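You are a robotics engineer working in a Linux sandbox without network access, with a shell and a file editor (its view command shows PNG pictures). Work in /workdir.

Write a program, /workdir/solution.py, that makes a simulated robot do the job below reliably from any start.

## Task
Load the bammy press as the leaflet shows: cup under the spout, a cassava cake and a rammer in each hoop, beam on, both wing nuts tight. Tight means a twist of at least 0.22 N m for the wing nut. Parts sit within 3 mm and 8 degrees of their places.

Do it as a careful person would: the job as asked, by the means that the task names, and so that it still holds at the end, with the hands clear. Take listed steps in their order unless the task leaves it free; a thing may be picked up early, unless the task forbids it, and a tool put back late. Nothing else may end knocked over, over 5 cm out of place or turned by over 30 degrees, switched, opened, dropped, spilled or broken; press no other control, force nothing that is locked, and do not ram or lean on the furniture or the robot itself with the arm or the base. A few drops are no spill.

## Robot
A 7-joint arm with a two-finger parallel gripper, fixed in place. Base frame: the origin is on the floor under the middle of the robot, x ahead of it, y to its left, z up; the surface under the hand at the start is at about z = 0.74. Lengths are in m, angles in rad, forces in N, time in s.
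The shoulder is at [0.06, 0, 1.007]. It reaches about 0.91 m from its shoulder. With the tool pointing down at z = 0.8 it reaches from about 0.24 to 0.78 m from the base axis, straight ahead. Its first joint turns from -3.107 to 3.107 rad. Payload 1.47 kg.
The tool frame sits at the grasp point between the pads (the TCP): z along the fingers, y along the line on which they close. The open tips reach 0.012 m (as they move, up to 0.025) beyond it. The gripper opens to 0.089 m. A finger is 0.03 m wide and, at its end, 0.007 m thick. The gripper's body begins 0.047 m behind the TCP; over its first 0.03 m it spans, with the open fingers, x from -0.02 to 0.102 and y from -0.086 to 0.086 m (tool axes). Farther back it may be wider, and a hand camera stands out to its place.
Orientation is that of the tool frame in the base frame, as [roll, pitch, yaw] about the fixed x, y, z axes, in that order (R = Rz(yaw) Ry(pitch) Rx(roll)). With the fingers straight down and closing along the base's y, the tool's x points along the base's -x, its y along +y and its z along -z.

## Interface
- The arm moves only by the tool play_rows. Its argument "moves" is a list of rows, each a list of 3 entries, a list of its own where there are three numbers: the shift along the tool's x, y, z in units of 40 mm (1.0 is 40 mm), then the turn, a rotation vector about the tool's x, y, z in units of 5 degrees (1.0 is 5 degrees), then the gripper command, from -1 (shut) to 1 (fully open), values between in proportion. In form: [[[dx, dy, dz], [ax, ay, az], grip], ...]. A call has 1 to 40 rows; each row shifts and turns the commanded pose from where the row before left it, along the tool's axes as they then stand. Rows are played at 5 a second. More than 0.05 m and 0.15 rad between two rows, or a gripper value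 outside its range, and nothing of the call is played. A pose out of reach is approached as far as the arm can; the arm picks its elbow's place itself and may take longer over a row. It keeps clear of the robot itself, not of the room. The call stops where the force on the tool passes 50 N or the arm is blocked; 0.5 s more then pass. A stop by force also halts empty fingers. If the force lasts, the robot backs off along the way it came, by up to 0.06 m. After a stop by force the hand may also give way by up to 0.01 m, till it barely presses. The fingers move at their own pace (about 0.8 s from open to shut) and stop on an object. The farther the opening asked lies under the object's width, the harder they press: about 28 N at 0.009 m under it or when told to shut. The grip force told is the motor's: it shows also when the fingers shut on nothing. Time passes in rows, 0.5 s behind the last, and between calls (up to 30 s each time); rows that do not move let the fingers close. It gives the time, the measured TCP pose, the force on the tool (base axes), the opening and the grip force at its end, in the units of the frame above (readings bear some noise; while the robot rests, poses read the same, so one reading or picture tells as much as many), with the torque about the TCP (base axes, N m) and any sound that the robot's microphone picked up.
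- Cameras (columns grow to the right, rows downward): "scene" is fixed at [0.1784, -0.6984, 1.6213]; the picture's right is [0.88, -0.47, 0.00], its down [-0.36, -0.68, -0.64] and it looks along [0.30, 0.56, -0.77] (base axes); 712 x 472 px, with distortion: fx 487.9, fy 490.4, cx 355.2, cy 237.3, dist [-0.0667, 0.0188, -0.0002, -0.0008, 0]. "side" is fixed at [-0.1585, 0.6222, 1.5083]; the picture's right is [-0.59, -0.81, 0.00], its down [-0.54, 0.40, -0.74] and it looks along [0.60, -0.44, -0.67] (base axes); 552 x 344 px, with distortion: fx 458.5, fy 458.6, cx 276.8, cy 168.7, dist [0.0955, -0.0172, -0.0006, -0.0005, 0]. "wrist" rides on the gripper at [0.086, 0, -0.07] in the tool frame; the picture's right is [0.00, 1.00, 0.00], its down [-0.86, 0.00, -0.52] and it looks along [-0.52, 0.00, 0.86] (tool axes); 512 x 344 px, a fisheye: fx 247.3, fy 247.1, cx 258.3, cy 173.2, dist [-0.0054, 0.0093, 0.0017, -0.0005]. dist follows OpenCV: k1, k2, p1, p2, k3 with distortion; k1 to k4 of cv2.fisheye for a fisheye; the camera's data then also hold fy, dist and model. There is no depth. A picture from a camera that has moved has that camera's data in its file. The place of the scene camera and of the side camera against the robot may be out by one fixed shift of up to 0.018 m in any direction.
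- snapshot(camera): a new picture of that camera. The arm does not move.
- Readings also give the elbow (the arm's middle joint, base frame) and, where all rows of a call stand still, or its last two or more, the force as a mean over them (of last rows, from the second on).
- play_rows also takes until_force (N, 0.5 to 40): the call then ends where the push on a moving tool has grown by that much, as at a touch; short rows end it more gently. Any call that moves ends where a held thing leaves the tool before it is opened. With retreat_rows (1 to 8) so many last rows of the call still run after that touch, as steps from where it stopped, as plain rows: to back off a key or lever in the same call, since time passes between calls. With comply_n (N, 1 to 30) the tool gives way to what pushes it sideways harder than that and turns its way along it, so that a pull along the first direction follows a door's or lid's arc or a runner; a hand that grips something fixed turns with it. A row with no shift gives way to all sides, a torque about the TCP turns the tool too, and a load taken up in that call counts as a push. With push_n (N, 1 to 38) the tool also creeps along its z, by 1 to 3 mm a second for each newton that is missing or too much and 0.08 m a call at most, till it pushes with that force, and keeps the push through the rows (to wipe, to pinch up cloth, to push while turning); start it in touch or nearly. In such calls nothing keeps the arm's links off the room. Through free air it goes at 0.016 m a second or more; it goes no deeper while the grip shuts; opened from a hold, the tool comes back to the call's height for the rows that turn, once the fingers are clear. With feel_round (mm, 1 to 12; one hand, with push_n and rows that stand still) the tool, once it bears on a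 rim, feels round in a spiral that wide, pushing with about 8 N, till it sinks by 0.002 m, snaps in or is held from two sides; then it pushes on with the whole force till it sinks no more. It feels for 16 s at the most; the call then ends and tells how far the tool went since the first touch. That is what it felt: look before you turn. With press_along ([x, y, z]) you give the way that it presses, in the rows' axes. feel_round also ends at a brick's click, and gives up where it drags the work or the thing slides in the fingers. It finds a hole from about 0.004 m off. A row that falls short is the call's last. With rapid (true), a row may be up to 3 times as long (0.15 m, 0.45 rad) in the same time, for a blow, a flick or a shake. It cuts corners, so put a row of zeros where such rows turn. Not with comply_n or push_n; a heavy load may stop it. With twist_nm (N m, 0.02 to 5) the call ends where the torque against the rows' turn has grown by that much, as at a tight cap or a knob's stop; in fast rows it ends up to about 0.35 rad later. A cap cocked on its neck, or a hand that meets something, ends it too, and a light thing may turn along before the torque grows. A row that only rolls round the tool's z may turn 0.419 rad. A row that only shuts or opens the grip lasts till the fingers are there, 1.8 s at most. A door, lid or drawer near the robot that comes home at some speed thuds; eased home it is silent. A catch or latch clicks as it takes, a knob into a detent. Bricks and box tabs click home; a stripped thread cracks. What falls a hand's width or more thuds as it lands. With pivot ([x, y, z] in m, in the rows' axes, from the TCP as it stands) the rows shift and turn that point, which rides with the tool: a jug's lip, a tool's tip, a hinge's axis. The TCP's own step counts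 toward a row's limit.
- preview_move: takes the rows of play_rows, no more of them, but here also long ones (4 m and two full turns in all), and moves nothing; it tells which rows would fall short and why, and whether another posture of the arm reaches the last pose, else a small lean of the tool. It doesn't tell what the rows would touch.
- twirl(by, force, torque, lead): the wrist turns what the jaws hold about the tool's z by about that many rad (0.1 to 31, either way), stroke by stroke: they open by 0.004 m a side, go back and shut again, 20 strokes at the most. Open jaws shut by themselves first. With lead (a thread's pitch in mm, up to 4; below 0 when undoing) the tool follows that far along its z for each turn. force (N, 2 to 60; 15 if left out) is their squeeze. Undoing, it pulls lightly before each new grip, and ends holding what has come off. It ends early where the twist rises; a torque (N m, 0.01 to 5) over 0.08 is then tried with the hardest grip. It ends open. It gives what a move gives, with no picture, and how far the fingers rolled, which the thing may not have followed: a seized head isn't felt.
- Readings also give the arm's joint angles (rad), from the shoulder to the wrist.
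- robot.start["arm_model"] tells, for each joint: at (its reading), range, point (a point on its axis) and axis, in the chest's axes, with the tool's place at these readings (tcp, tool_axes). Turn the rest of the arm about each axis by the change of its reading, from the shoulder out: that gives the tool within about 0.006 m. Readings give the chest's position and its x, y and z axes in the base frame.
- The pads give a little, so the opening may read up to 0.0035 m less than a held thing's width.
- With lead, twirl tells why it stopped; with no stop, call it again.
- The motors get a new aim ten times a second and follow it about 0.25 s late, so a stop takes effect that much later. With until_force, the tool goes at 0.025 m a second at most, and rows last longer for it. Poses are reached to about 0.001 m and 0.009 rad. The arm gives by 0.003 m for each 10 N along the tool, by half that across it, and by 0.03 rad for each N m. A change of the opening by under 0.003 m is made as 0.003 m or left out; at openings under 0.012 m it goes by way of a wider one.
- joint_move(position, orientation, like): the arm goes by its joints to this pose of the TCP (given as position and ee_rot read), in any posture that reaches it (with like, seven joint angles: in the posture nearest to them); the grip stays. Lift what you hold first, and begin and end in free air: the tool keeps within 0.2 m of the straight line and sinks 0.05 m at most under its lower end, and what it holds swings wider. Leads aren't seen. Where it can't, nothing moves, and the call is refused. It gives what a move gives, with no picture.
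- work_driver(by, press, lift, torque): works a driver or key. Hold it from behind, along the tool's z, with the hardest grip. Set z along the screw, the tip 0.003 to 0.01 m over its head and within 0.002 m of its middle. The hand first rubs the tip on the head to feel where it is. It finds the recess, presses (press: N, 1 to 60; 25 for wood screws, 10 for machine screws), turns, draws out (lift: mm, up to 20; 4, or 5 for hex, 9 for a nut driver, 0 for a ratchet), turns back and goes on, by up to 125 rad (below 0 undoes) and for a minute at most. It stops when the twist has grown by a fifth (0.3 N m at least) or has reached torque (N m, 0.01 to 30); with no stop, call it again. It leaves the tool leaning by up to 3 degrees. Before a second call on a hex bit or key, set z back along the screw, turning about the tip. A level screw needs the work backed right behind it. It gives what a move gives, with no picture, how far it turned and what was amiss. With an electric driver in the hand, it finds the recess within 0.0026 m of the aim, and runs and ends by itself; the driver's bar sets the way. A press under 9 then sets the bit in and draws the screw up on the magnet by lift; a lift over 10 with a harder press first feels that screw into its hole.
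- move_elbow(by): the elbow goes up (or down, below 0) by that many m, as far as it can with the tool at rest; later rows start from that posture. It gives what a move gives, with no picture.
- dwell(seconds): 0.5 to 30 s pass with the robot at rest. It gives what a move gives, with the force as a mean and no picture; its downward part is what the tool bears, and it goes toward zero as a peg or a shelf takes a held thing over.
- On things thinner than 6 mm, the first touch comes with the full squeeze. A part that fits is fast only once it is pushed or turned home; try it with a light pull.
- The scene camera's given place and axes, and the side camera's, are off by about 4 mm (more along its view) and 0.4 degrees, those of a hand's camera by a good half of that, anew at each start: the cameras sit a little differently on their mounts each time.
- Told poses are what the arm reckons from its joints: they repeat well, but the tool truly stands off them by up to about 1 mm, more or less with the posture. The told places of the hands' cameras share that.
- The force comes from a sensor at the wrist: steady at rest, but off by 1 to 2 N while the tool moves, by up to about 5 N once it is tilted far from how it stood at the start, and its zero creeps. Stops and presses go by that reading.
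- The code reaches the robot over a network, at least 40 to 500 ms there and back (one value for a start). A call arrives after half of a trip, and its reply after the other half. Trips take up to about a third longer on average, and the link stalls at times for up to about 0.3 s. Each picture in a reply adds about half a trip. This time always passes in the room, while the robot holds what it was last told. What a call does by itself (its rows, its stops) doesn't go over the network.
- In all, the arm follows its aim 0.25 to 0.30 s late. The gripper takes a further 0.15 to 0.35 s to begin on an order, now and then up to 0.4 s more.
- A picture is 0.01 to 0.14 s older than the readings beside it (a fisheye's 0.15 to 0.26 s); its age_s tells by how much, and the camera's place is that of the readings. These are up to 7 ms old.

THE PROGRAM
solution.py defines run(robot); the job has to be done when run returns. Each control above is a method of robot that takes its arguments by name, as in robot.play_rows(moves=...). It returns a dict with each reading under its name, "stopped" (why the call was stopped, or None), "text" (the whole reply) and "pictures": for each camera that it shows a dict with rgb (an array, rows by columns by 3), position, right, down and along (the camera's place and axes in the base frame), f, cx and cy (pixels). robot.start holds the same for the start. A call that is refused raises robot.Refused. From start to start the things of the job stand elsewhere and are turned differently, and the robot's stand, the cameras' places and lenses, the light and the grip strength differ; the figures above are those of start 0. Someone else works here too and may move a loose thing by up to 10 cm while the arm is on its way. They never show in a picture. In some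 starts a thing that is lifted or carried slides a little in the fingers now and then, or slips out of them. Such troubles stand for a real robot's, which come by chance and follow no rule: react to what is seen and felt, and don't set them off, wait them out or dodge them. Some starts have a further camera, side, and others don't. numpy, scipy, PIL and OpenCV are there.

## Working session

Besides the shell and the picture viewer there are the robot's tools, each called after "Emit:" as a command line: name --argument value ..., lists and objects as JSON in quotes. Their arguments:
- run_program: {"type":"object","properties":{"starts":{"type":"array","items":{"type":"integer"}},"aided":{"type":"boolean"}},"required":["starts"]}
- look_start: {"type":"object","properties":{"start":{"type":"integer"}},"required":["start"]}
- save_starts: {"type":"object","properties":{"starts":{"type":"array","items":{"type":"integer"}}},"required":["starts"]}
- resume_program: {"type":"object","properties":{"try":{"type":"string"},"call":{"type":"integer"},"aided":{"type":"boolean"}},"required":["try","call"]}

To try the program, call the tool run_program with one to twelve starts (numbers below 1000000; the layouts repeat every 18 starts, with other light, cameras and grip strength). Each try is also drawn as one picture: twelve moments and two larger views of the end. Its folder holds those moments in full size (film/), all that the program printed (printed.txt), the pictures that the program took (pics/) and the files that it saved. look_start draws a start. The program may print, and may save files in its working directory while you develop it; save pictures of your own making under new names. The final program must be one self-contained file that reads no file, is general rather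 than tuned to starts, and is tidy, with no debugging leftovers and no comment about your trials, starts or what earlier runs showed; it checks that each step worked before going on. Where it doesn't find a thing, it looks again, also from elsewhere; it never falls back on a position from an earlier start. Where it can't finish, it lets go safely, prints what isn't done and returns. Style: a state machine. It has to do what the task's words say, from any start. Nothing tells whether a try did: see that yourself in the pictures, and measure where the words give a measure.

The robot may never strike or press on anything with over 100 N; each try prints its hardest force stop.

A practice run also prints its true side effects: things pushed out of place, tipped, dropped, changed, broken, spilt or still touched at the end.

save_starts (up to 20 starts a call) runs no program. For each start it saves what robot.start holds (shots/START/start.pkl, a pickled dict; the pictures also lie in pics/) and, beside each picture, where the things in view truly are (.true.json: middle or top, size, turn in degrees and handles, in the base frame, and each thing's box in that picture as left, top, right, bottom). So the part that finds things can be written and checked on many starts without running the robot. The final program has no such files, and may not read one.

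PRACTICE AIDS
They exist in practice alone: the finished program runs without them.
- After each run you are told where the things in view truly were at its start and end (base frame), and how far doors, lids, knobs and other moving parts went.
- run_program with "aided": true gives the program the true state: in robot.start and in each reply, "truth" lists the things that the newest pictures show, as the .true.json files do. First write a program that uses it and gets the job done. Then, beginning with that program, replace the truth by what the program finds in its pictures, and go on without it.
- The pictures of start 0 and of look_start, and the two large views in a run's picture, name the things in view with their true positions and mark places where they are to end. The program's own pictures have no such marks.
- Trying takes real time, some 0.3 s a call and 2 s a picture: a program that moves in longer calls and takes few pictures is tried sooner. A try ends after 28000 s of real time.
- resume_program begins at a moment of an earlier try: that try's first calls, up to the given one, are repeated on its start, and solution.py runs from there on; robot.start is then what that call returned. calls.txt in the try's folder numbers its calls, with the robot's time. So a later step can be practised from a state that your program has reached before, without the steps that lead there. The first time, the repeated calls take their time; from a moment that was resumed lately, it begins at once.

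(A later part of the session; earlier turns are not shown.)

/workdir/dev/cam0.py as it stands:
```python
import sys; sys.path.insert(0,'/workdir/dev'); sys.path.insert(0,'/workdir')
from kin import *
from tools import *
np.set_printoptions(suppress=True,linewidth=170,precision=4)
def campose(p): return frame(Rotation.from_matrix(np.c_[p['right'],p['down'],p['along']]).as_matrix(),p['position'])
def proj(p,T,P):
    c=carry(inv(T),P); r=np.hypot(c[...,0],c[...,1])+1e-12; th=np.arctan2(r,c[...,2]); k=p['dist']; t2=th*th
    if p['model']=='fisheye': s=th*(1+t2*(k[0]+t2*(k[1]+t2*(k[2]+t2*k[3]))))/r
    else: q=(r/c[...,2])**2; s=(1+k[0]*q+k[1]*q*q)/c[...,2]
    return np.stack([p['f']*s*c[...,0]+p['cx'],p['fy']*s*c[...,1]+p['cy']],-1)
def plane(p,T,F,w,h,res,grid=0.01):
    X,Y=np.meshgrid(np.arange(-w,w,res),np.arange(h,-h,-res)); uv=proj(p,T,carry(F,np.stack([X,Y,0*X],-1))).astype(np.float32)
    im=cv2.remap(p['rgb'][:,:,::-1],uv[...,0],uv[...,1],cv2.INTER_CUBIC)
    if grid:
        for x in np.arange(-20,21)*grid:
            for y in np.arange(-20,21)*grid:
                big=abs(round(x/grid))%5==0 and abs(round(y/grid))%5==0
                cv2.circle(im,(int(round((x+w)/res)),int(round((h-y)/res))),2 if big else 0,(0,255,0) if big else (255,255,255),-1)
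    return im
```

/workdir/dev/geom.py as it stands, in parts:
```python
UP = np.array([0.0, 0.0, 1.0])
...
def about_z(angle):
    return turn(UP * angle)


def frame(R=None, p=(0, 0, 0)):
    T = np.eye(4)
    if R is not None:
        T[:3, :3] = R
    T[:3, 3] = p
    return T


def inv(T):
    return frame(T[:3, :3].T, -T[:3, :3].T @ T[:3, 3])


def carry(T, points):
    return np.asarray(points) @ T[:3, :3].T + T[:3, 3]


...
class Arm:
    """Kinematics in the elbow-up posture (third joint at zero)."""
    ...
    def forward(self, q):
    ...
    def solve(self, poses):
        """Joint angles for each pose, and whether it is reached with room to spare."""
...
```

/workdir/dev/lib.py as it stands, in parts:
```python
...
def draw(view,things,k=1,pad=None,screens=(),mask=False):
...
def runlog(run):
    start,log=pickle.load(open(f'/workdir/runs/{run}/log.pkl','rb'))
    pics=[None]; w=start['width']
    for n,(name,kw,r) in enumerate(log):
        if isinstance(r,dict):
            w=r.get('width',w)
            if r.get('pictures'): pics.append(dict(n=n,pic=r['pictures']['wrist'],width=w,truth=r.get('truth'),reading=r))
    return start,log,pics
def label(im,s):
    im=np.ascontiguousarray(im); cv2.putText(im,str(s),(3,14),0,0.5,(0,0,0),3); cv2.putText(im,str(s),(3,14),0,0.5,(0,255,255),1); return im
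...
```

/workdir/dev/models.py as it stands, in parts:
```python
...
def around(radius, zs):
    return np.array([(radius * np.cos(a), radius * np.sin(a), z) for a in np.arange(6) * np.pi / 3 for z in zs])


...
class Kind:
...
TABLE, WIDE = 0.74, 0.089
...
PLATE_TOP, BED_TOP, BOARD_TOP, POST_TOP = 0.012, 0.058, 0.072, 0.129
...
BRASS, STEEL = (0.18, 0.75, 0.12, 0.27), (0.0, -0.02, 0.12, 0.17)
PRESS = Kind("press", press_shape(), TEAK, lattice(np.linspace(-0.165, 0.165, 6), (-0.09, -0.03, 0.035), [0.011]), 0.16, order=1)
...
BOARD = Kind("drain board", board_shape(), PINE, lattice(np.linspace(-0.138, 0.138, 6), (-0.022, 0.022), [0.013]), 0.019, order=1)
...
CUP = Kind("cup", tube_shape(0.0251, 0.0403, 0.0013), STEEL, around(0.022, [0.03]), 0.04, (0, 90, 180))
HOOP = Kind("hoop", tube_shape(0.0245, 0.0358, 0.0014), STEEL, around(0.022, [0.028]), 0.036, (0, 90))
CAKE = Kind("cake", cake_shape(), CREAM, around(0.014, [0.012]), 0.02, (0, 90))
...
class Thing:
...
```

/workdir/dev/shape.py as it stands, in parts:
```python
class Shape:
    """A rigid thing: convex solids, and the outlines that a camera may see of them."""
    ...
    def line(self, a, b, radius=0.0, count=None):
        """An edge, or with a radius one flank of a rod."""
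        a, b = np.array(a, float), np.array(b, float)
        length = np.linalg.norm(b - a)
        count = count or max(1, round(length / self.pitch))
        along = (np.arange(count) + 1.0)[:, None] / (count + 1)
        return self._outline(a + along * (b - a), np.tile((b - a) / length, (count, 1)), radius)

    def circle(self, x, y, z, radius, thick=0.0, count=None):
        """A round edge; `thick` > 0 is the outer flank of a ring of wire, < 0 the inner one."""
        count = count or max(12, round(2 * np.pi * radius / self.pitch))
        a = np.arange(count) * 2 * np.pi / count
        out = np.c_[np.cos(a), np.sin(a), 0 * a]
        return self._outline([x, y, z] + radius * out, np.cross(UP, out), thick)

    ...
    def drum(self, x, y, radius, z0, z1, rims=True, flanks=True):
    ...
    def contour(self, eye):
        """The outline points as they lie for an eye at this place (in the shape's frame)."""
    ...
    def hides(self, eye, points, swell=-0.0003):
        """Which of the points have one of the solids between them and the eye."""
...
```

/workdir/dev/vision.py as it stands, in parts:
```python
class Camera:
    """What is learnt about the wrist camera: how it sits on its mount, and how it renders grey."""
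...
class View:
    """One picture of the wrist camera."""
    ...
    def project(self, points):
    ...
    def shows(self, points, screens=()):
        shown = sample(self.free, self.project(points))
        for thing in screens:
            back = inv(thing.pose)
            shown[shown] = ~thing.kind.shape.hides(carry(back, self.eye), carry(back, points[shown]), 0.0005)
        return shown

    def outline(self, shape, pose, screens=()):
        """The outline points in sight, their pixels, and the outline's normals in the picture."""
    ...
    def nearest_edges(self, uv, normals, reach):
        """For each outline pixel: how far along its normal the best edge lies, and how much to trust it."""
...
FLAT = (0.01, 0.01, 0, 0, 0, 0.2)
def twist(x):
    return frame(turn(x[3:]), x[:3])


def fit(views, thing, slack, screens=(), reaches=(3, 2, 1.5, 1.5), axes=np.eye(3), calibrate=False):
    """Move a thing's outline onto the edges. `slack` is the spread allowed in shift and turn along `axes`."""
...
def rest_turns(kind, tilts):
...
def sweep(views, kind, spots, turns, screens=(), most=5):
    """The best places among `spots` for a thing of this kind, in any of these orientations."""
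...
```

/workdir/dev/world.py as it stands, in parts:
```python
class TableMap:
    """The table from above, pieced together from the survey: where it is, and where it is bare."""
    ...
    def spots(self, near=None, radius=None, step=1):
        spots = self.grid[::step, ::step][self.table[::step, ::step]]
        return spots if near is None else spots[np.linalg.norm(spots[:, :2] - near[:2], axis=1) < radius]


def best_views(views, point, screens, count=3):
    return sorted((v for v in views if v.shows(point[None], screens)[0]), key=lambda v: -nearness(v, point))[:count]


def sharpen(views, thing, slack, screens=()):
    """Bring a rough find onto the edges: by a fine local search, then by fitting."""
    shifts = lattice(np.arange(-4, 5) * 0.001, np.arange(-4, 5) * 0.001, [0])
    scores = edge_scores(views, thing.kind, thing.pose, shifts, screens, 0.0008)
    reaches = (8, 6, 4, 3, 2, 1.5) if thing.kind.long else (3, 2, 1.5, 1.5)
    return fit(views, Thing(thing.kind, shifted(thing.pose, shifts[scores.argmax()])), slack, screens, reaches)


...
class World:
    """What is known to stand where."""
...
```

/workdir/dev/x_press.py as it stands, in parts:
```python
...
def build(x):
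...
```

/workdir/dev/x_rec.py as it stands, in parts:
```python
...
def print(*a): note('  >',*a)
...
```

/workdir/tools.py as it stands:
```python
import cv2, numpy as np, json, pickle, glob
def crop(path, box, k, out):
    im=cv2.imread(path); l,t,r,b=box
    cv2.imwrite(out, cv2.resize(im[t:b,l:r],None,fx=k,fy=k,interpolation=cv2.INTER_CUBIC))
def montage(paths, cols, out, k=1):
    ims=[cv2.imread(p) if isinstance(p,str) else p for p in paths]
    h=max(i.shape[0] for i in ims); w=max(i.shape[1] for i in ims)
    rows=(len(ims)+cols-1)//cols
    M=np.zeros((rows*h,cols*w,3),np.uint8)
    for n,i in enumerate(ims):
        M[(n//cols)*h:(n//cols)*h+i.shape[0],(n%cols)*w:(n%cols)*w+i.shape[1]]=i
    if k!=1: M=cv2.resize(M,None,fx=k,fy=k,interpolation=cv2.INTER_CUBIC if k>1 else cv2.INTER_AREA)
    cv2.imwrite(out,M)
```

View /workdir/v/a.png

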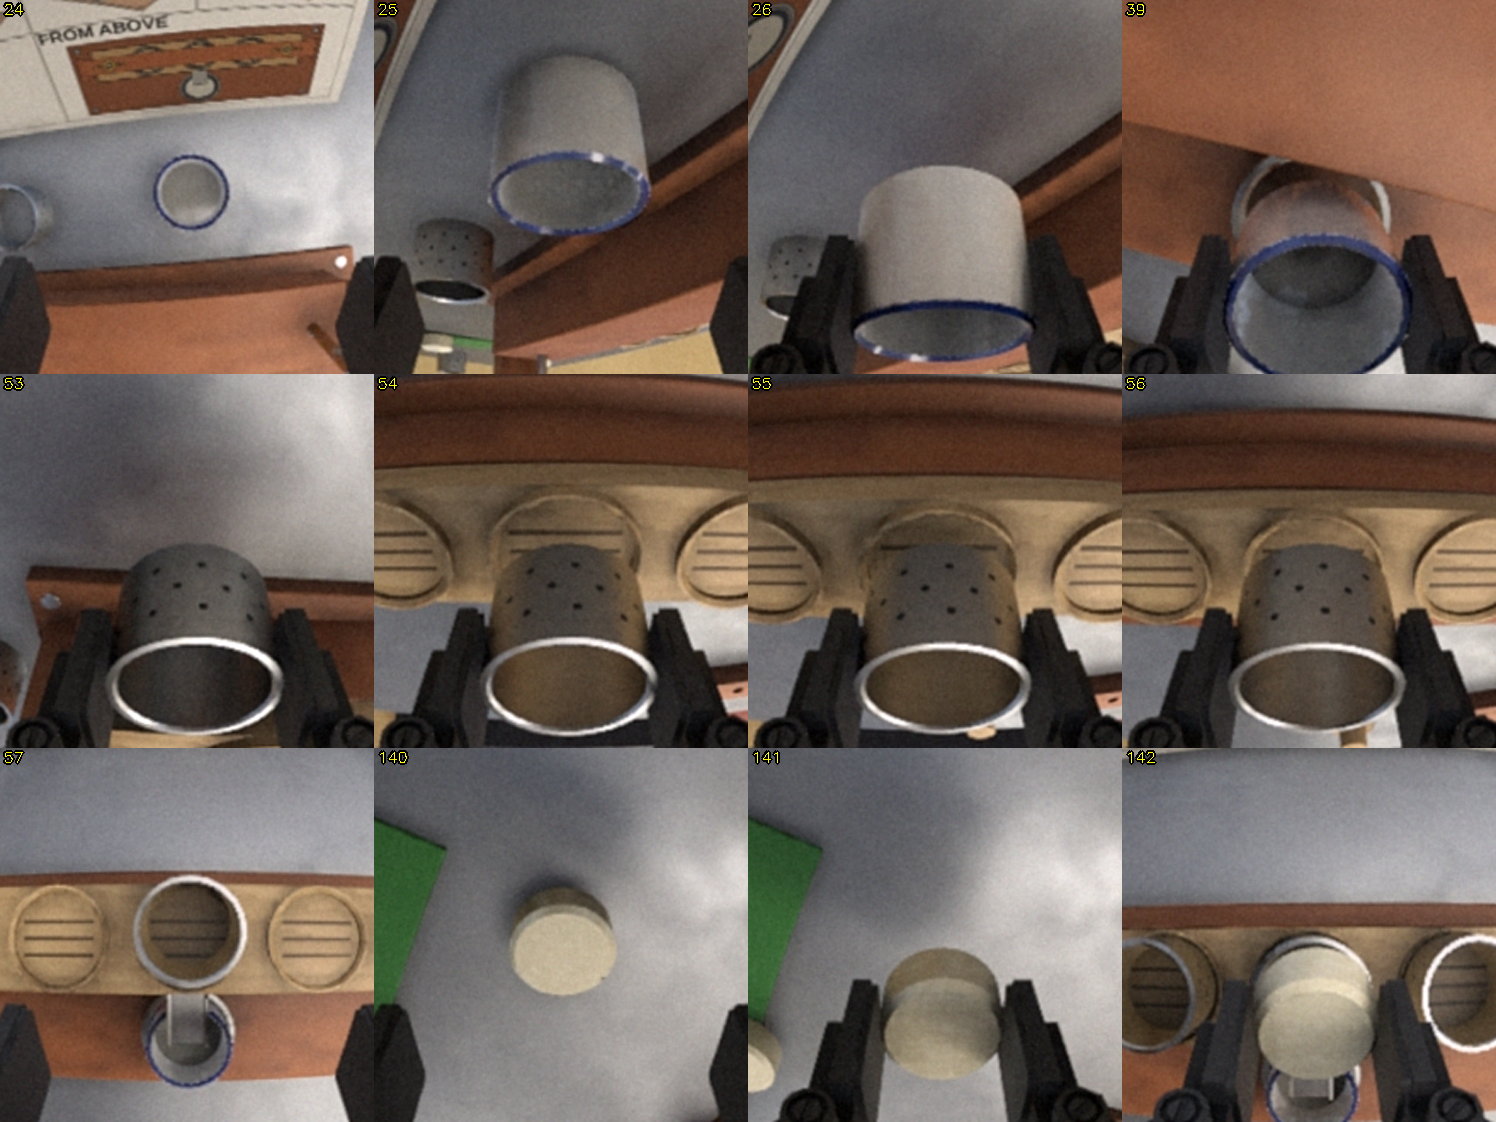

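```bash
cd /workdir/dev; cat x_dims.py | head -70; python -c "
from lib import *
start,log,pics=runlog('015_start0')
print(pics[53]['truth'][:2])
print([ (k,v) for k,v in log[196][2].items() if k not in('pictures','truth')])
print(log[83][0],log[83][1]['moves'][:22],{k:v for k,v in log[83][2].items()})
"
```

```text
import sys; sys.path.insert(0,'/workdir/dev')
from cam0 import *
exec(open('/workdir/dev/shape.py').read())
from scipy.optimize import least_squares
def prep(p,gamma=1.0):
    f=(p['rgb'].astype(np.float32)/255)**gamma*255
    return cv2.GaussianBlur(f,(0,0),0.6)
def gmask(p):
    g=p['rgb'].max(2); m=np.zeros(g.shape,np.uint8)
    for poly in ([(150,205),(172,205),(184,250),(170,314),(0,344),(0,320),(90,290)],[(355,205),(378,205),(440,290),(512,320),(512,344),(355,314),(343,250)],[(0,344),(90,312),(440,312),(512,344)]):
        cv2.fillPoly(m,[np.array(poly)],1)
    Y,X=np.indices(g.shape); m[np.hypot(X-258,Y-173)>252]=1; m[:3]=1; m[:,:3]=1; m[:,-3:]=1; m[-3:]=1
    return m==0
def search(img,uv,n,reach):
    s=np.arange(-reach-1.5,reach+1.51,0.5); t=n[:,::-1]*[1,-1]
    prof=0
    for k in (-1.2,0,1.2):
        g=(uv[:,None]+s[None,:,None]*n[:,None]+k*t[:,None]).astype(np.float32)
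        prof=prof+cv2.remap(img,g[...,0],g[...,1],cv2.INTER_CUBIC)/3
    gr=np.linalg.norm(prof[:,2:]-prof[:,:-2],axis=2); s=s[1:-1]
    pk=(gr[:,1:-1]>=gr[:,:-2])&(gr[:,1:-1]>gr[:,2:])
    sc=np.where(pk,gr[:,1:-1],0)*np.exp(-0.5*(s[1:-1]/(reach*0.7))**2)
    i=sc.argmax(1)+1; r=np.arange(len(uv)); a,b,c=gr[r,i-1],gr[r,i],gr[r,i+1]
    off=s[i]+0.25*(a-c)/np.minimum(a-2*b+c,-1e-6)
    return off,np.where(sc.max(1)>0,b,0)
def posef(x): return frame(turn(x[3:6]),x[:3])
def fit(pics,build,x0,free,reaches=(8,6,4,3,2,2,1.5),gamma=1.0,scale=0.5,camf=None,verbose=True,floor=6):
    """x0: dict; build(x)->(shape,T); mount from x['mx']..; """
    x=dict(x0); imgs=[prep(p,gamma) for p in pics]; masks=[gmask(p) for p in pics]; cams=[campose(p) for p in pics]
    def mount(x): return frame(turn([x.get(k,0) for k in('ra','rb','rc')]),[x.get(k,0) for k in('mx','my','mz')])
    def pj(i,x,S,T,tang=False):
        C=cams[i]@mount(x); eye=carry(inv(T),C[:3,3]); P=S.contour(eye); p=dict(pics[i]); p['f']*=1+x.get('df',0); p['fy']*=1+x.get('df',0)+x.get('dfy',0); p['cx']+=x.get('dcx',0)*1000; p['cy']+=x.get('dcy',0)*1000; p['dist']=np.array(p['dist'])+[x.get('k1',0),0,0,0]
        uv=proj(p,C,carry(T,P))
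        if not tang: return uv
        t=proj(p,C,carry(T,P+S.tangents*1e-4))-uv; ln=np.linalg.norm(t,axis=1); t/=ln[:,None]+1e-12
        ui=np.round(uv).astype(int); ok=(ui>=0).all(1)&(ui<[512,344]).all(1)
        ok[ok]=masks[i][ui[ok,1],ui[ok,0]]; ok&=~S.hides(eye,P)
        return uv,t[:,::-1]*[1,-1],ok
    for reach in reaches:
        S,T=build(x); M=[]
        for i in range(len(pics)):
            uv,n,ok=pj(i,x,S,T,True)
            if ok.sum()==0: M.append((ok,uv[ok],n[ok],np.zeros(0))); continue
            off,st=search(imgs[i],uv[ok],n[ok],reach)
            M.append((ok,uv[ok]+off[:,None]*n[ok],n[ok],np.clip((st-floor*0.5)/(3*floor),0,1)))
        def res(v):
            y=dict(x); y.update(zip(free,v)); S,T=build(y)
            return np.concatenate([((pj(i,y,S,T)[m[0]]-m[1])*m[2]).sum(1) for i,m in enumerate(M)])
        w0=np.concatenate([m[3] for m in M]); v=np.array([x.get(k,0) for k in free],float)
        r0=res(v); J=np.stack([(res(v+1e-6*e)-r0)/1e-6 for e in np.eye(len(v))],1); dv=0*v
        for it in range(8):
            r=r0+J@dv; w=w0/(1+(r/max(scale,reach/3*0.7**it))**2)**2
            Hs=J.T@(J*w[:,None])+np.eye(len(v))*1e2; dv=-np.linalg.solve(Hs,J.T@(w*r0))
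        x.update(zip(free,v+dv))
    sd=np.sqrt(np.diag(np.linalg.inv(Hs)))*0.5
    if verbose: print('rms %.3f inl %.3f med %.3f'%(np.sqrt((w*r*r).sum()/w.sum()),w.sum()/w0.sum(),np.median(np.abs(r[w0>0.5]))),' '.join('%s=%.2f(%.2f)'%(k,x[k]*1000,s*1000) for k,s in zip(free,sd)))
    def draw(i,k=3,pad=25):
        S,T=build(x); uv,n,ok=pj(i,x,S,T,True); l,t=np.maximum(uv[ok].min(0).astype(int)-pad,0); r_,b=uv[ok].max(0).astype(int)+pad
        im=cv2.resize(pics[i]['rgb'][t:b,l:r_,::-1],None,fx=k,fy=k,interpolation=cv2.INTER_CUBIC)
        for u in uv[ok]: cv2.circle(im,tuple(np.round((u-[l,t]+0.5)*k-0.5).astype(int).tolist()),1 if k>3 else 0,(0,255,0),-1)
        return im
    return x,draw
[{'name': 'enamel drip cup', 'centre': [0.48, 0.0, 0.772], 'size': [0.051, 0.051, 0.04], 'yaw': 81.0, 'tilt': 0, 'foot_top_z': [0.752, 0.792]}, {'name': 'drain board', 'centre': [0.53, 0.001, 0.807], 'size': [0.29, 0.087, 0.019], 'yaw': -90.0, 'tilt': 0, 'foot_top_z': [0.798, 0.817]}]
[('stopped', None), ('clock', 415.8), ('position', [0.6172, 0.1022, 0.826]), ('ee_rot', [-3.136, 0.154, 0.061]), ('wrist_force', [0.0, -0.4, 0.4]), ('torque', [0.06, -0.03, -0.01]), ('width', 0.0884), ('finger_force', 0.1), ('joint angles', [-2.271, -0.841, 2.194, 1.574, 0.693, 1.265, -0.3]), ('elbow', [0.2459, 0.1552, 1.18]), ("joints allow a turn about the tool's z of", [3.491, -3.142]), ('chest position', [-0.0, -0.0, 1.0069]), ('chest axes', [[1.0, 0.0, 0.0], [0.0, 1.0, 0.0], [0.0, 0.0, 1.0]])]
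play_rows [[[-0.056418533303474044, -0.017445338905523744, -0.19108270369313785], [0.005680243211166976, -0.0045263300618527385, -0.0006410135064368859], -1.0], [[-0.10133856733520429, -0.023462439184597506, -0.3236809534145152], [0.0077272156364178255, -0.006251917072044692, -0.001071934282810522], -1.0], [[-0.18672353890618262, -0.023067888621609856, -0.5464397356956113], [0.008009426638952353, -0.006684075021589783, -0.0015476300636303776], -1.0], [[-0.2691883448209736, 0.0023720785680012013, -0.6998734139118917], [0.0008639687072861715, -0.001034309331734287, -0.0008589919114149474], -1.0], [[-0.29862205422816307, 0.039636968115248916, -0.6866894792052602], [-0.009595925638954136, 0.007812431564603562, 0.0013638859044303232], -1.0], [[-0.22822204570651752, 0.06196577352386018, -0.48629291313239675], [0.13119506483965623, -0.05249166499937178, -0.2510908444144834], -1.0], [[0.0008520071983583732, 0.0430301740125566, -0.031074330628427793], [0.5172511804152677, -0.18384595392214828, -0.8728823799160672], -1.0], [[-0.00036204611332142644, 0.045836483254599325, -0.040922584609964785], [0.5444063653477884, -0.12418535281903013, -0.8668553074974469], -1.0], [[-0.0013376194117682705, 0.048845343260564555, -0.051119939816979265], [0.5644180239431091, -0.0600282973819483, -0.860831448106692], -1.0], [[-0.0020799368481955183, 0.052308042898835394, -0.061776138911612266], [0.5766604871369704, 0.008728041422574943, -0.8547435329379637], -1.0], [[-0.0026616297244000386, 0.05647228563944451, -0.07292262677554284], [0.58008286691527, 0.08148598299369711, -0.8485532295974654], -1.0], [[-0.003273505954763667, 0.06143898815581528, -0.08444860525901321], [0.5737579215184331, 0.1561913211947164, -0.8423402056734328], -1.0], [[-0.00410994313855273, 0.06741867300129045, -0.0963938939124026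], [0.5570218292965036, 0.23190643543253486, -0.836085423171907], -1.0], [[-0.005440912084160587, 0.07455791655764932, -0.10875021131716567], [0.529320355073955, 0.3071376630810602, -0.8297918399084587], -1.0], [[-0.007599644146052964, 0.08302036201793817, -0.12153906128956893], [0.4901196055706737, 0.3805004588644775, -0.823427697974285], -1.0], [[-0.010980107468935851, 0.09276399148841485, -0.13468542965193453], [0.43953226279725577, 0.44971545209009295, -0.8170288374150617], -1.0], [[-0.01599113801866725, 0.10368593640372736, -0.148142155862388], [0.3780157748062489, 0.5127463558169119, -0.8106258388540921], -1.0], [[-0.023114680366032037, 0.11575561896322584, -0.1619400741619509], [0.3057327157089601, 0.568073887810264, -0.8041799336727081], -1.0], [[-0.03283821434779122, 0.1287153771150823, -0.17602712845487534], [0.22359549521033895, 0.6136299188551576, -0.7976897871604274], -1.0], [[-0.045545969004712195, 0.14206363538070144, -0.1902847363197735], [0.1334914582154382, 0.6472749954179406, -0.7912038058141969], -1.0], [[-0.06167924238777989, 0.15537433252344884, -0.20469468231007204], [0.03680845795669169, 0.6675644240165203, -0.7847150859856409], -1.0], [[-0.08171685347942992, 0.1681149671179022, -0.21922792295434312], [-0.06493511620912142, 0.6730140851213631, -0.7781777689309854], -1.0]] {'stopped': 'stopped in row 20: the held thing left the tool; the commanded pose is now the measured one', 'clock': 179.7, 'position': [0.6235, -0.1126, 0.9758], 'ee_rot': [-2.393, -0.239, -0.175], 'wrist_force': [0.0, -0.3, 0.3], 'torque': [-0.01, 0.01, 0.0], 'width': 0.0356, 'finger_force': 1.5, 'joint angles': [-1.459, 0.808, 1.316, 1.758, -0.005, 1.004, -0.216], 'elbow': [0.1351, -0.2139, 1.2001], "joints allow a turn about the tool's z of": [3.665, -3.491], 'chest position':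 [-0.0, -0.0, 1.0069], 'chest axes': [[1.0, 0.0, 0.0], [0.0, 1.0, 0.0], [0.0, 0.0, 1.0]], 'heard': 'thud', 'stopped in row 20': 'the held thing left the tool; the commanded pose is now the measured one', 'truth': [{'name': 'enamel drip cup', 'centre': [0.675, 0.093, 0.761], 'size': [0.051, 0.051, 0.04], 'yaw': 36.0, 'tilt': 1, 'foot_top_z': [0.74, 0.781]}, {'name': 'drain board', 'centre': [0.375, 0.154, 0.749], 'size': [0.29, 0.087, 0.019], 'yaw': 83.0, 'tilt': 0, 'foot_top_z': [0.74, 0.759]}, {'name': 'press beam', 'centre': [0.342, -0.28, 0.75], 'size': [0.336, 0.03, 0.02], 'yaw': -85.0, 'tilt': 0, 'foot_top_z': [0.74, 0.76]}, {'name': 'steel hoop', 'centre': [0.623, 0.099, 0.758], 'size': [0.049, 0.049, 0.036], 'yaw': 115.0, 'tilt': 0, 'foot_top_z': [0.74, 0.776]}, {'name': 'cassava cake', 'centre': [0.355, 0.454, 0.75], 'size': [0.041, 0.041, 0.02], 'yaw': 116.0, 'tilt': 0, 'foot_top_z': [0.74, 0.76]}, {'name': 'wooden rammer', 'centre': [0.314, -0.038, 0.758], 'size': [0.041, 0.041, 0.036], 'yaw': -180.0, 'tilt': 0, 'foot_top_z': [0.74, 0.776]}, {'name': 'steel hoop', 'centre': [0.471, 0.543, 0.758], 'size': [0.049, 0.049, 0.036], 'yaw': 100.0, 'tilt': 0, 'foot_top_z': [0.74, 0.776]}, {'name': 'cassava cake', 'centre': [0.651, 0.33, 0.75], 'size': [0.041, 0.041, 0.02], 'yaw': 82.0, 'tilt': 0, 'foot_top_z': [0.74, 0.76]}, {'name': 'wooden rammer', 'centre': [0.648, -0.427, 0.758], 'size': [0.041, 0.041, 0.036], 'yaw': 45.0, 'tilt': 0, 'foot_top_z': [0.74, 0.776]}, {'name': 'steel hoop', 'centre': [0.51, 0.219, 0.758], 'size': [0.049, 0.049, 0.036], 'yaw': -159.0, 'tilt': 0, 'foot_top_z': [0.74, 0.776]}, {'name': 'cassava cake', 'centre': [0.546, 0.388, 0.754], 'size': [0.041, 0.041, 0.02], 'yaw': 27.0, 'tilt': 0, 'foot_top_z': [0.744, 0.764]}, {'name': 'wooden rammer',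 'centre': [0.552, -0.496, 0.758], 'size': [0.041, 0.041, 0.036], 'yaw': 163.0, 'tilt': 0, 'foot_top_z': [0.74, 0.776]}, {'name': 'wing nut', 'centre': [0.438, -0.374, 0.749], 'size': [0.046, 0.019, 0.023], 'yaw': 147.0, 'tilt': 90, 'foot_top_z': [0.74, 0.759]}, {'name': 'wing nut', 'centre': [0.569, -0.335, 0.749], 'size': [0.046, 0.019, 0.023], 'yaw': 147.0, 'tilt': 90, 'foot_top_z': [0.74, 0.759]}, {'name': 'leaflet', 'centre': [0.797, 0.038, 0.873], 'size': [0.42, 0.193, 0.265], 'yaw': -89.0, 'tilt': 0, 'foot_top_z': [0.74, 1.005]}], 'pictures': {}}
```

```bash
cd /workdir/dev; python -c "
from lib import *
start,log,pics=runlog('015_start0')
arm=Arm(start)
print(arm.low,arm.high)
for p in pics[1:145:3]:
    r=log[p['n']-1][2]
    T=frame(Rotation.from_euler('xyz',r['ee_rot']).as_matrix(),r['position'])
    q,ok=arm.solve(T); e=arm.forward(q)[1][0,3]
    print(p['n'],np.round(r['joint angles'],2),'elbow',np.round(r['elbow'],2),'planned',e.round(2),'q7 %.2f'%q[0,6])
"
```

```text
[-3.0543 -2.0246 -3.0543 -0.0524 -3.0543 -1.6581 -3.0543] [3.0543 2.0595 3.0543 3.1591 3.0543 3.1067 3.0543]
3 [-1.3  -0.2  -0.04  2.27 -0.02  0.53  0.01] elbow [0.06 0.   1.31] planned [0.06 0.01 1.3 ] q7 0.00
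12 [ 0.   -0.2  -0.01  2.26  0.01  0.54 -0.01] elbow [ 0.05 -0.    1.3 ] planned [0.05 0.   1.3 ] q7 -0.02
21 [ 1.31 -0.2   0.03  2.26  0.01  0.54 -0.01] elbow [ 0.06 -0.01  1.3 ] planned [ 0.06 -0.01  1.3 ] q7 -0.00
30 [-0.36 -0.37  0.    2.29  0.    0.96 -0.  ] elbow [0.01 0.02 1.3 ] planned [0.01 0.02 1.3 ] q7 -0.00
39 [-0.44  0.06 -0.02  2.07  0.5   1.11 -1.9 ] elbow [ 0.12 -0.03  1.3 ] planned [ 0.12 -0.03  1.3 ] q7 -1.90
48 [-0.19 -0.49  0.35  2.92 -0.44 -0.07  0.64] elbow [-0.03  0.04  1.29] planned [-0.02 -0.    1.29] q7 1.26
57 [-1.1   0.22  0.87  2.27 -0.6   0.21  0.45] elbow [ 0.14 -0.07  1.28] planned [ 0.15 -0.02  1.29] q7 0.00
66 [-0.62  0.52  0.59  1.45 -0.51  1.25  1.54] elbow [ 0.23 -0.08  1.24] planned [ 0.23 -0.03  1.25] q7 1.37
75 [-0.66  1.    0.75  1.18 -0.24  1.45  0.97] elbow [ 0.29 -0.14  1.13] planned [ 0.31 -0.06  1.16] q7 0.67
92 [-2.43 -0.72  1.92  1.56  0.52  1.22  0.94] elbow [0.25 0.1  1.22] planned [ 0.21 -0.03  1.26] q7 1.39
101 [-2.11 -1.02  1.94  1.68  1.16  1.08  2.33] elbow [0.23 0.2  1.14] planned [0.26 0.03 1.23] q7 2.93
119 [-2.24 -0.88  1.93  1.32  0.65  1.34  0.91] elbow [0.25 0.16 1.18] planned [0.25 0.03 1.23] q7 1.37
128 [-2.09 -1.02  1.92  1.7   1.16  1.08  2.35] elbow [0.23 0.2  1.14] planned [0.25 0.03 1.23] q7 2.96
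146 [-0.57 -0.37  0.82  2.83  1.25  0.13 -0.93] elbow [0.02 0.07 1.29] planned [0.02 0.   1.3 ] q7 0.02
159 [-0.29 -0.24  0.73  2.76  0.29  0.58 -1.27] elbow [0.04 0.04 1.3 ] planned [ 0.06 -0.    1.3 ] q7 -1.06
177 [-0.54 -0.44  0.57  2.6   0.52  0.42 -0.37] elbow [0.   0.07 1.29] planned [-0.  -0.   1.3] q7 0.02
186 [-0.34  0.44  0.6   1.57 -0.48  1.2   1.54] elbow [ 0.22 -0.03  1.25] planned [0.21 0.02 1.26] q7 1.39
195 [-2.18 -0.73  2.2   1.78  0.7   1.   -0.58] elbow [0.22 0.16 1.2 ] planned [0.24 0.03 1.24] q7 -0.14
211 [-2.23 -0.61  2.06  1.84  0.52  1.27 -0.37] elbow [0.21 0.12 1.23] planned [0.21 0.   1.27] q7 0.00
224 [-0.86 -0.54  0.88  2.58  0.85  0.5  -0.62] elbow [0.01 0.12 1.27] planned [ 0.  -0.   1.3] q7 0.01
233 [-2.34  0.2   2.24  2.42 -0.43  0.33  0.31] elbow [ 0.07 -0.05  1.3 ] planned [ 0.07 -0.    1.3 ] q7 -0.00
242 [-2.59 -0.34  2.4   1.72  0.46  1.16 -1.55] elbow [0.19 0.04 1.27] planned [ 0.19 -0.01  1.28] q7 -1.39
251 [-2.25  0.22  2.02  2.36 -0.5   0.37  0.37] elbow [ 0.07 -0.06  1.3 ] planned [ 0.08 -0.    1.3 ] q7 0.01
260 [-2.31  0.16  2.08  2.38 -0.38  0.32  0.27] elbow [ 0.08 -0.05  1.3 ] planned [ 0.09 -0.01  1.3 ] q7 -0.01
269 [-2.41 -0.62  1.93  1.67  0.43  1.16  0.97] elbow [0.23 0.09 1.23] planned [ 0.2  -0.03  1.27] q7 1.39
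278 [-2.71 -0.78  2.33  1.59  0.52  1.21 -0.52] elbow [0.29 0.06 1.19] planned [ 0.26 -0.04  1.22] q7 -0.17
287 [-2.66 -0.41  2.32  1.67  0.53  1.19 -1.59] elbow [0.21 0.03 1.26] planned [ 0.19 -0.03  1.27] q7 -1.39
296 [-2.24  0.2   1.98  2.35 -0.47  0.36  0.34] elbow [ 0.07 -0.06  1.3 ] planned [ 0.09 -0.01  1.3 ] q7 -0.01
305 [-2.57  0.33  2.5   2.66 -0.6   0.25  0.44] elbow [ 0.03 -0.06  1.3 ] planned [ 0.03 -0.    1.3 ] q7 -0.01
314 [-2.39 -0.09  2.37  1.99 -0.15  1.03  1.35] elbow [0.13 0.02 1.29] planned [ 0.13 -0.    1.3 ] q7 1.40
323 [-2.76 -0.76  2.38  1.58  0.48  1.19 -0.5 ] elbow [0.29 0.05 1.19] planned [ 0.27 -0.04  1.22] q7 -0.17
332 [-2.7  -0.42  2.35  1.66  0.52  1.2  -1.58] elbow [0.21 0.03 1.26] planned [ 0.2  -0.03  1.27] q7 -1.39
341 [-2.25  0.21  2.01  2.36 -0.47  0.36  0.35] elbow [ 0.07 -0.06  1.3 ] planned [ 0.08 -0.01  1.3 ] q7 0.00
350 [-2.26  0.16  1.99  2.36 -0.38  0.32  0.28] elbow [ 0.08 -0.05  1.3 ] planned [ 0.09 -0.01  1.3 ] q7 -0.00
359 [-2.46 -0.67  1.9   1.64  0.49  1.19  0.94] elbow [0.24 0.08 1.23] planned [ 0.2  -0.04  1.27] q7 1.39
368 [-2.77 -0.8   2.32  1.56  0.53  1.21 -0.57] elbow [0.29 0.05 1.19] planned [ 0.27 -0.05  1.22] q7 -0.22
377 [-2.71 -0.45  2.29  1.63  0.57  1.22 -1.62] elbow [0.22 0.03 1.26] planned [ 0.2  -0.04  1.27] q7 -1.40
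386 [-1.43 -0.2   1.18  2.34  0.45  0.36 -0.33] elbow [0.1  0.04 1.3 ] planned [ 0.09 -0.01  1.3 ] q7 -0.01
395 [-2.52  0.34  2.45  2.65 -0.64  0.26  0.47] elbow [ 0.03 -0.06  1.3 ] planned [ 0.03 -0.    1.3 ] q7 -0.02
408 [-2.28 -0.26  2.24  2.1   0.26  0.9  -0.18] elbow [0.16 0.06 1.28] planned [0.16 0.   1.29] q7 0.01
421 [-2.07 -0.42  2.55  2.01  0.1   0.86 -1.13] elbow [0.16 0.13 1.26] planned [0.19 0.07 1.26] q7 -0.92
439 [-2.14  0.54  2.28  2.55 -0.82  0.53  0.6 ] elbow [ 0.03 -0.12  1.28] planned [ 0.   -0.01  1.3 ] q7 0.01
452 [-1.9  -1.    2.55  1.07  0.53  1.22 -0.34] elbow [0.17 0.25 1.13] planned [0.22 0.21 1.14] q7 -0.11
467 [-1.71 -0.82  2.52  1.41  0.51  1.07 -0.28] elbow [0.12 0.24 1.18] planned [0.19 0.2  1.19] q7 -0.01
483 [-2.4  -0.31  2.21  2.1   0.33  0.88 -1.43] elbow [0.18 0.05 1.28] planned [ 0.17 -0.02  1.28] q7 -1.19
502 [-1.72 -0.82  2.53  1.4   0.5   1.08 -0.35] elbow [0.13 0.24 1.18] planned [0.19 0.2  1.19] q7 -0.08
515 [-2.25 -0.52  2.79  1.97  0.67  0.18 -0.51] elbow [0.19 0.14 1.24] planned [0.22 0.09 1.24] q7 0.01
528 [-2.39  0.19  2.31  2.6  -0.59  0.16  0.46] elbow [ 0.07 -0.04  1.3 ] planned [ 0.07 -0.    1.3 ] q7 0.03
```

```bash
cd /workdir/dev; cat >> lib.py <<'E'
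def views_of(run):
    start,log,pics=runlog(run); cam=Camera()
    V=[None]+[View(p['pic'],p['width'],cam) for p in pics[1:19]]
    tm=TableMap(V[1:12],TABLE); cam.grey=tm.grey
    finds=[sharpen(best_views(V[1:12],t.middle,(),4),t,FLAT) for t in sweep(V[1:12],PRESS,tm.spots(step=2),rest_turns(PRESS,[0]))]
    press=max(finds,key=lambda t:t.score)
    press=fit(V[12:19],press,(0.01,0.01,0.002,0,0,0.03),(),(10,8,6,4,3,2,1.5,1.5),calibrate=True)
    get=lru_cache(None)(lambda i: View(pics[i]['pic'],pics[i]['width'],cam))
    return get,pics,World(tm,press),log
def true_near(p,name,point):
    return min((t for t in p['truth'] if name in t['name']),key=lambda t:np.linalg.norm(np.array(t['centre'])-point))
E
python -c "
from lib import *
V,pics,W,log=views_of('015_start0')
off=np.array([-0.0013,0.0007,-0.0005]); ims=[]
for i,k,name in ((38,CUP,'cup'),(122,HOOP,'hoop'),(127,HOOP,'hoop'),(141,CAKE,'cake'),(140,CAKE,'cake'),(121,HOOP,'hoop')):
    v=V(i); t=true_near(pics[i],name,v.tool[:3,3]); th=Thing(k,frame(p=np.array(t['centre'])+off-UP*k.height/2))
    f=fit([v],th,(0.002,0.002,0.0003,0,0,0)); print(i,(f.middle-th.middle)*1000,f.score)
    ims.append(label(draw(v,[f],4,8),i))
montage(ims,3,'/workdir/v/a.png')
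"
```

```text
38 [ 0.0789 -0.4237  0.1041] 0.5140043805321887
122 [-0.1571 -0.1932  0.2141] 0.7348760774198592
127 [ 0.4978 -0.3219  0.0614] 0.6919409340186279
141 [-0.6814  0.1094  0.009 ] 0.6562688007438461
140 [ 0.2521 -0.587  -0.0545] 0.6702399100676018
121 [ 0.1499 -0.8649  0.1628] 0.7865192810334514
```

View /workdir/v/a.png

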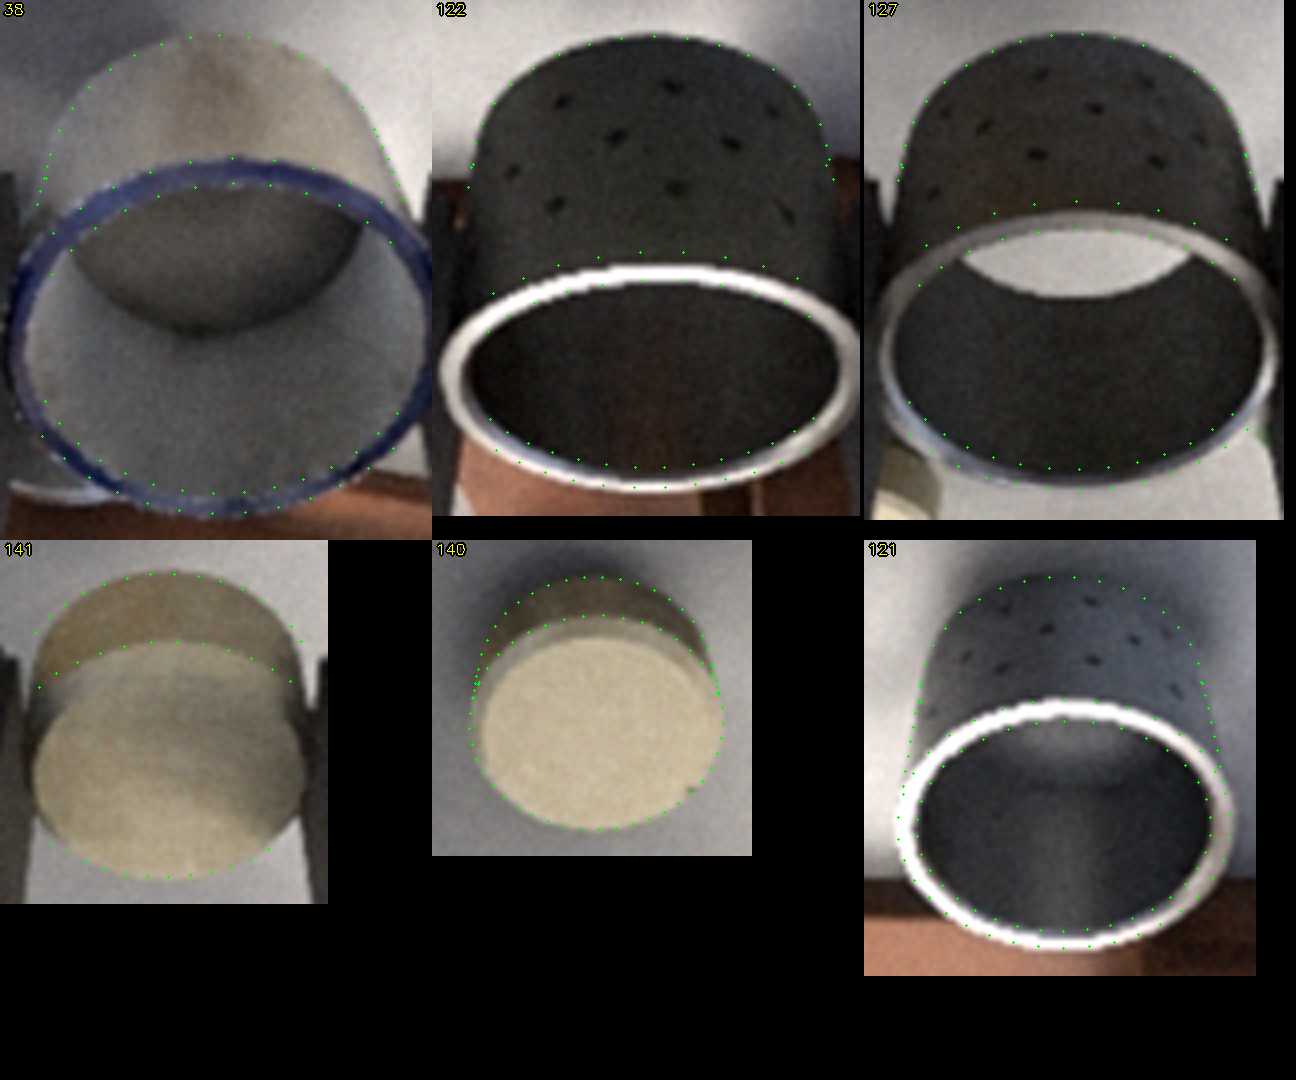

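```bash
cd /workdir/dev; cat >> lib.py <<'E'
def fitdims(build,d0,obs,reaches=(3,2,1.5,1.5,1.5),fixed=()):
    """obs: list of [views,pose,slack6,screens]; returns dims and poses"""
    names=[k for k in d0 if k not in fixed]; d=dict(d0); xs=[np.zeros(6) for o in obs]
    def P(o,x):
        piv=frame(p=o[1][:3,3]); return piv@twist(x)@inv(piv)@o[1]
    for reach in reaches:
        S=build(**d); Sd=[build(**{**d,k:d[k]+1e-5}) for k in names]; rows=[];off=[];tr=[]
        for n,(o,x) in enumerate(zip(obs,xs)):
            pose=P(o,x)
            for v in o[0]:
                eye=carry(inv(pose),v.eye); pts=S.contour(eye); keep=~S.hides(eye,pts); keep[keep]=v.shows(carry(pose,pts[keep]),o[3])
                if not keep.any(): continue
                _,uv,nn=v.outline(S,pose,o[3]); J=np.zeros((len(uv),len(names)+6*len(obs)))
                for j,s in enumerate(Sd):
                    if len(s.points)!=len(S.points): raise Exception('count changed '+names[j])
                    J[:,j]=((v.project(carry(pose,s.contour(eye)[keep]))-uv)*nn).sum(1)/1e-5
                for j in range(6): J[:,len(names)+6*n+j]=((v.project(carry(P(o,x+1e-5*np.eye(6)[j]),pts[keep]))-uv)*nn).sum(1)/1e-5
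                a,b=v.nearest_edges(uv,nn,reach); rows.append(J); off.append(a); tr.append(b)
        slack=np.r_[[0.002]*len(names),np.concatenate([o[2] for o in obs])]+1e-9
        J=np.vstack(rows)*slack; off=np.concatenate(off); tr=np.concatenate(tr); x0=np.r_[np.zeros(len(names)),np.concatenate(xs)]/slack; st=0*slack
        for i in range(8):
            w=tr/(1+((off-J@st)/max(0.6,reach*0.7**i))**2)**2; H=J.T@(J*w[:,None])+np.eye(len(slack)); st=np.linalg.solve(H,J.T@(w*off)-x0)
        st=st*slack
        for j,k in enumerate(names): d[k]+=st[j]
        xs=[x+st[len(names)+6*n:][:6] for n,x in enumerate(xs)]
    sd=np.sqrt(np.diag(np.linalg.inv(H)))*slack*0.5
    print('inl %.3f'%(w.sum()/tr.sum()),' '.join('%s=%.2f(%.2f)'%(k,d[k]*1000,sd[j]*1000) for j,k in enumerate(names)))
    return d,[P(o,x) for o,x in zip(obs,xs)]
E
python -c "
from lib import *
V,pics,W,log=views_of('015_start0')
off=np.array([-0.0013,0.0007,-0.0005]); ims=[]
def obs(name,H,groups):
    O=[]
    for g in groups:
        v=V(g[0]); t=true_near(pics[g[0]],name,v.eye+v.pose[:3,2]*(0.12 if len(g)==1 else 0.2)); assert t['tilt']<1,g
        O.append([[V(i) for i in g],frame(p=np.array(t['centre'])+off-UP*H/2),np.array([0.002,0.002,0.0004 if len(g)==1 else 0.0001,0.005,0.005,0]),()])
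    return O
def tube(r,ro,ri,h):
    s=Shape(0.004).drum(0,0,r,0,h-0.0005,rims=False,flanks=False); s.line((0,0,0),(0,0,h),r,8).line((0,0,0),(0,0,h),-r,8)
    return s.circle(0,0,0,r,count=40).circle(0,0,h,ro,count=40).circle(0,0,h,ri,count=40)
def cake(r,rt,z0,z1,h):
    s=Shape().drum(0,0,r,z0,z1,rims=False,flanks=False).drum(0,0,rt,0,h,rims=False,flanks=False).line((0,0,z0),(0,0,z1),r,4).line((0,0,z0),(0,0,z1),-r,4)
    return s.circle(0,0,z0,r,count=40).circle(0,0,z1,r,count=40).circle(0,0,h,rt,count=40)
for name,b,d0,H,G in (('hoop',tube,dict(r=.0245,ro=.0245,ri=.022,h=.036),.036,[(51,52),(120,121),(125,126),(129,130),(134,135),(122,),(127,),(131,),(136,)]),
    ('cup',tube,dict(r=.0251,ro=.0253,ri=.023,h=.040),.04,[(24,25),(30,31),(36,37),(26,),(32,),(38,)]),
    ('cake',cake,dict(r=.0205,rt=.0185,z0=.0028,z1=.0172,h=.02),.02,[(139,140),(141,)])):
    O=obs(name,H,G); d,Ps=fitdims(b,d0,O); k=Kind(name,b(**d),STEEL,around(.02,[.02]),H)
    print([((p[:3,3]-o[1][:3,3])*1000).round(1).tolist() for p,o in zip(Ps,O)])
    for j in (0,-1,-2): ims.append(draw(O[j][0][-1],[Thing(k,Ps[j])],4,8))
montage(ims,3,'/workdir/v/a.png',0.8)
"
```

```text
inl 0.632 r=24.34(0.04) ro=24.62(0.02) ri=22.18(0.03) h=36.32(0.06)
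[[0.8, 0.5, 0.0], [0.3, 0.4, 0.0], [0.3, 0.7, -0.0], [0.3, -0.3, 0.0], [-0.2, -0.1, 0.0], [-0.1, -0.1, -0.3], [0.7, -0.0, 0.1], [0.2, -0.0, 0.0], [0.6, 0.1, -0.1]]
inl 0.574 r=25.64(0.05) ro=25.44(0.04) ri=22.57(0.03) h=39.86(0.06)
[[0.2, 0.7, -0.0], [0.5, 0.9, 0.0], [1.1, 0.7, 0.0], [-1.1, 1.5, 0.1], [1.0, 0.4, 0.0], [-0.2, -0.0, 0.1]]
inl 0.718 r=20.29(0.04) rt=18.03(0.06) z0=2.90(0.27) z1=17.80(0.17) h=20.63(0.17)
[[0.6, -0.3, 0.0], [0.4, -0.5, -0.0]]
```

View /workdir/v/a.png

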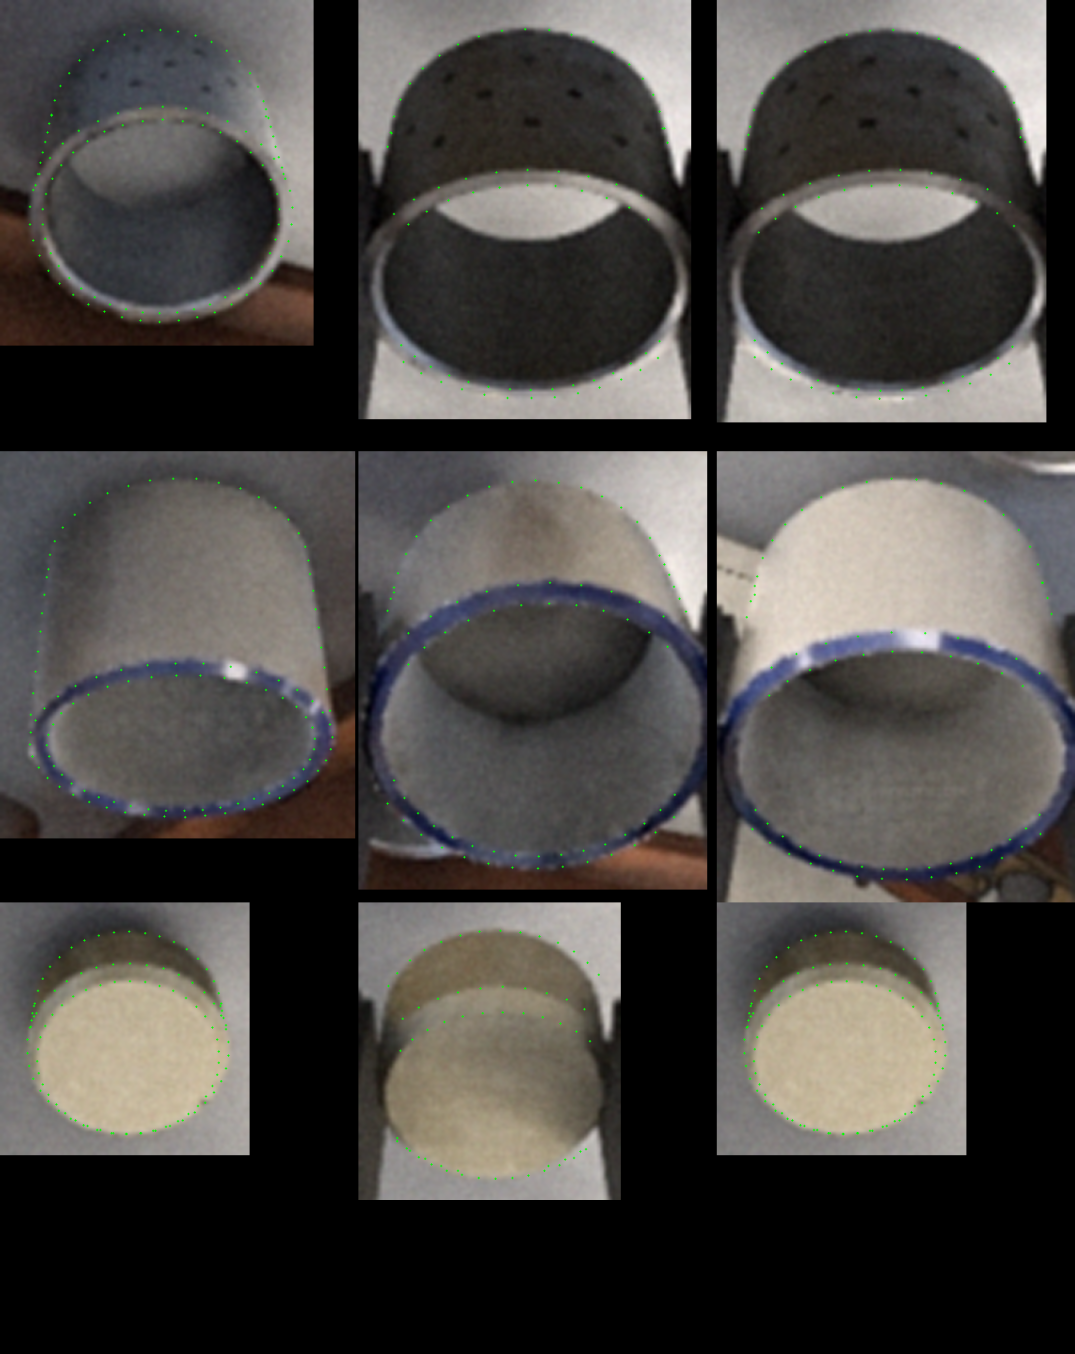

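```bash
cd /workdir/dev; python -c "
from lib import *
V,pics,W,log=views_of('015_start0')
ims=[]
b=sharpen([V(41),V(42)],Thing(BOARD,frame(about_z(np.radians(83)),(0.359,0.1564,0.7396))),FLAT); print(b.score,b.pose)
ims.append(draw(V(41),[b],2,12)); ims.append(draw(V(42),[b],2,12))
pb=Thing(BOARD,W.press.pose@frame(p=(0,0,BED_TOP))); pb=sharpen([V(46)],pb,FLAT)
ims.append(cv2.resize(pics[44]['pic']['rgb'][:300,110:410,::-1],None,fx=2,fy=2,interpolation=cv2.INTER_CUBIC))
ims.append(draw(V(46),[pb,W.press],2,12,screens=[pb,W.press]))
montage(ims,2,'/workdir/v/a.png')
"
```

```text
0.6626485455487576 [[ 0.118  -0.993   0.      0.359 ]
 [ 0.993   0.118   0.      0.1564]
 [-0.      0.      1.      0.7396]
 [ 0.      0.      0.      1.    ]]
```

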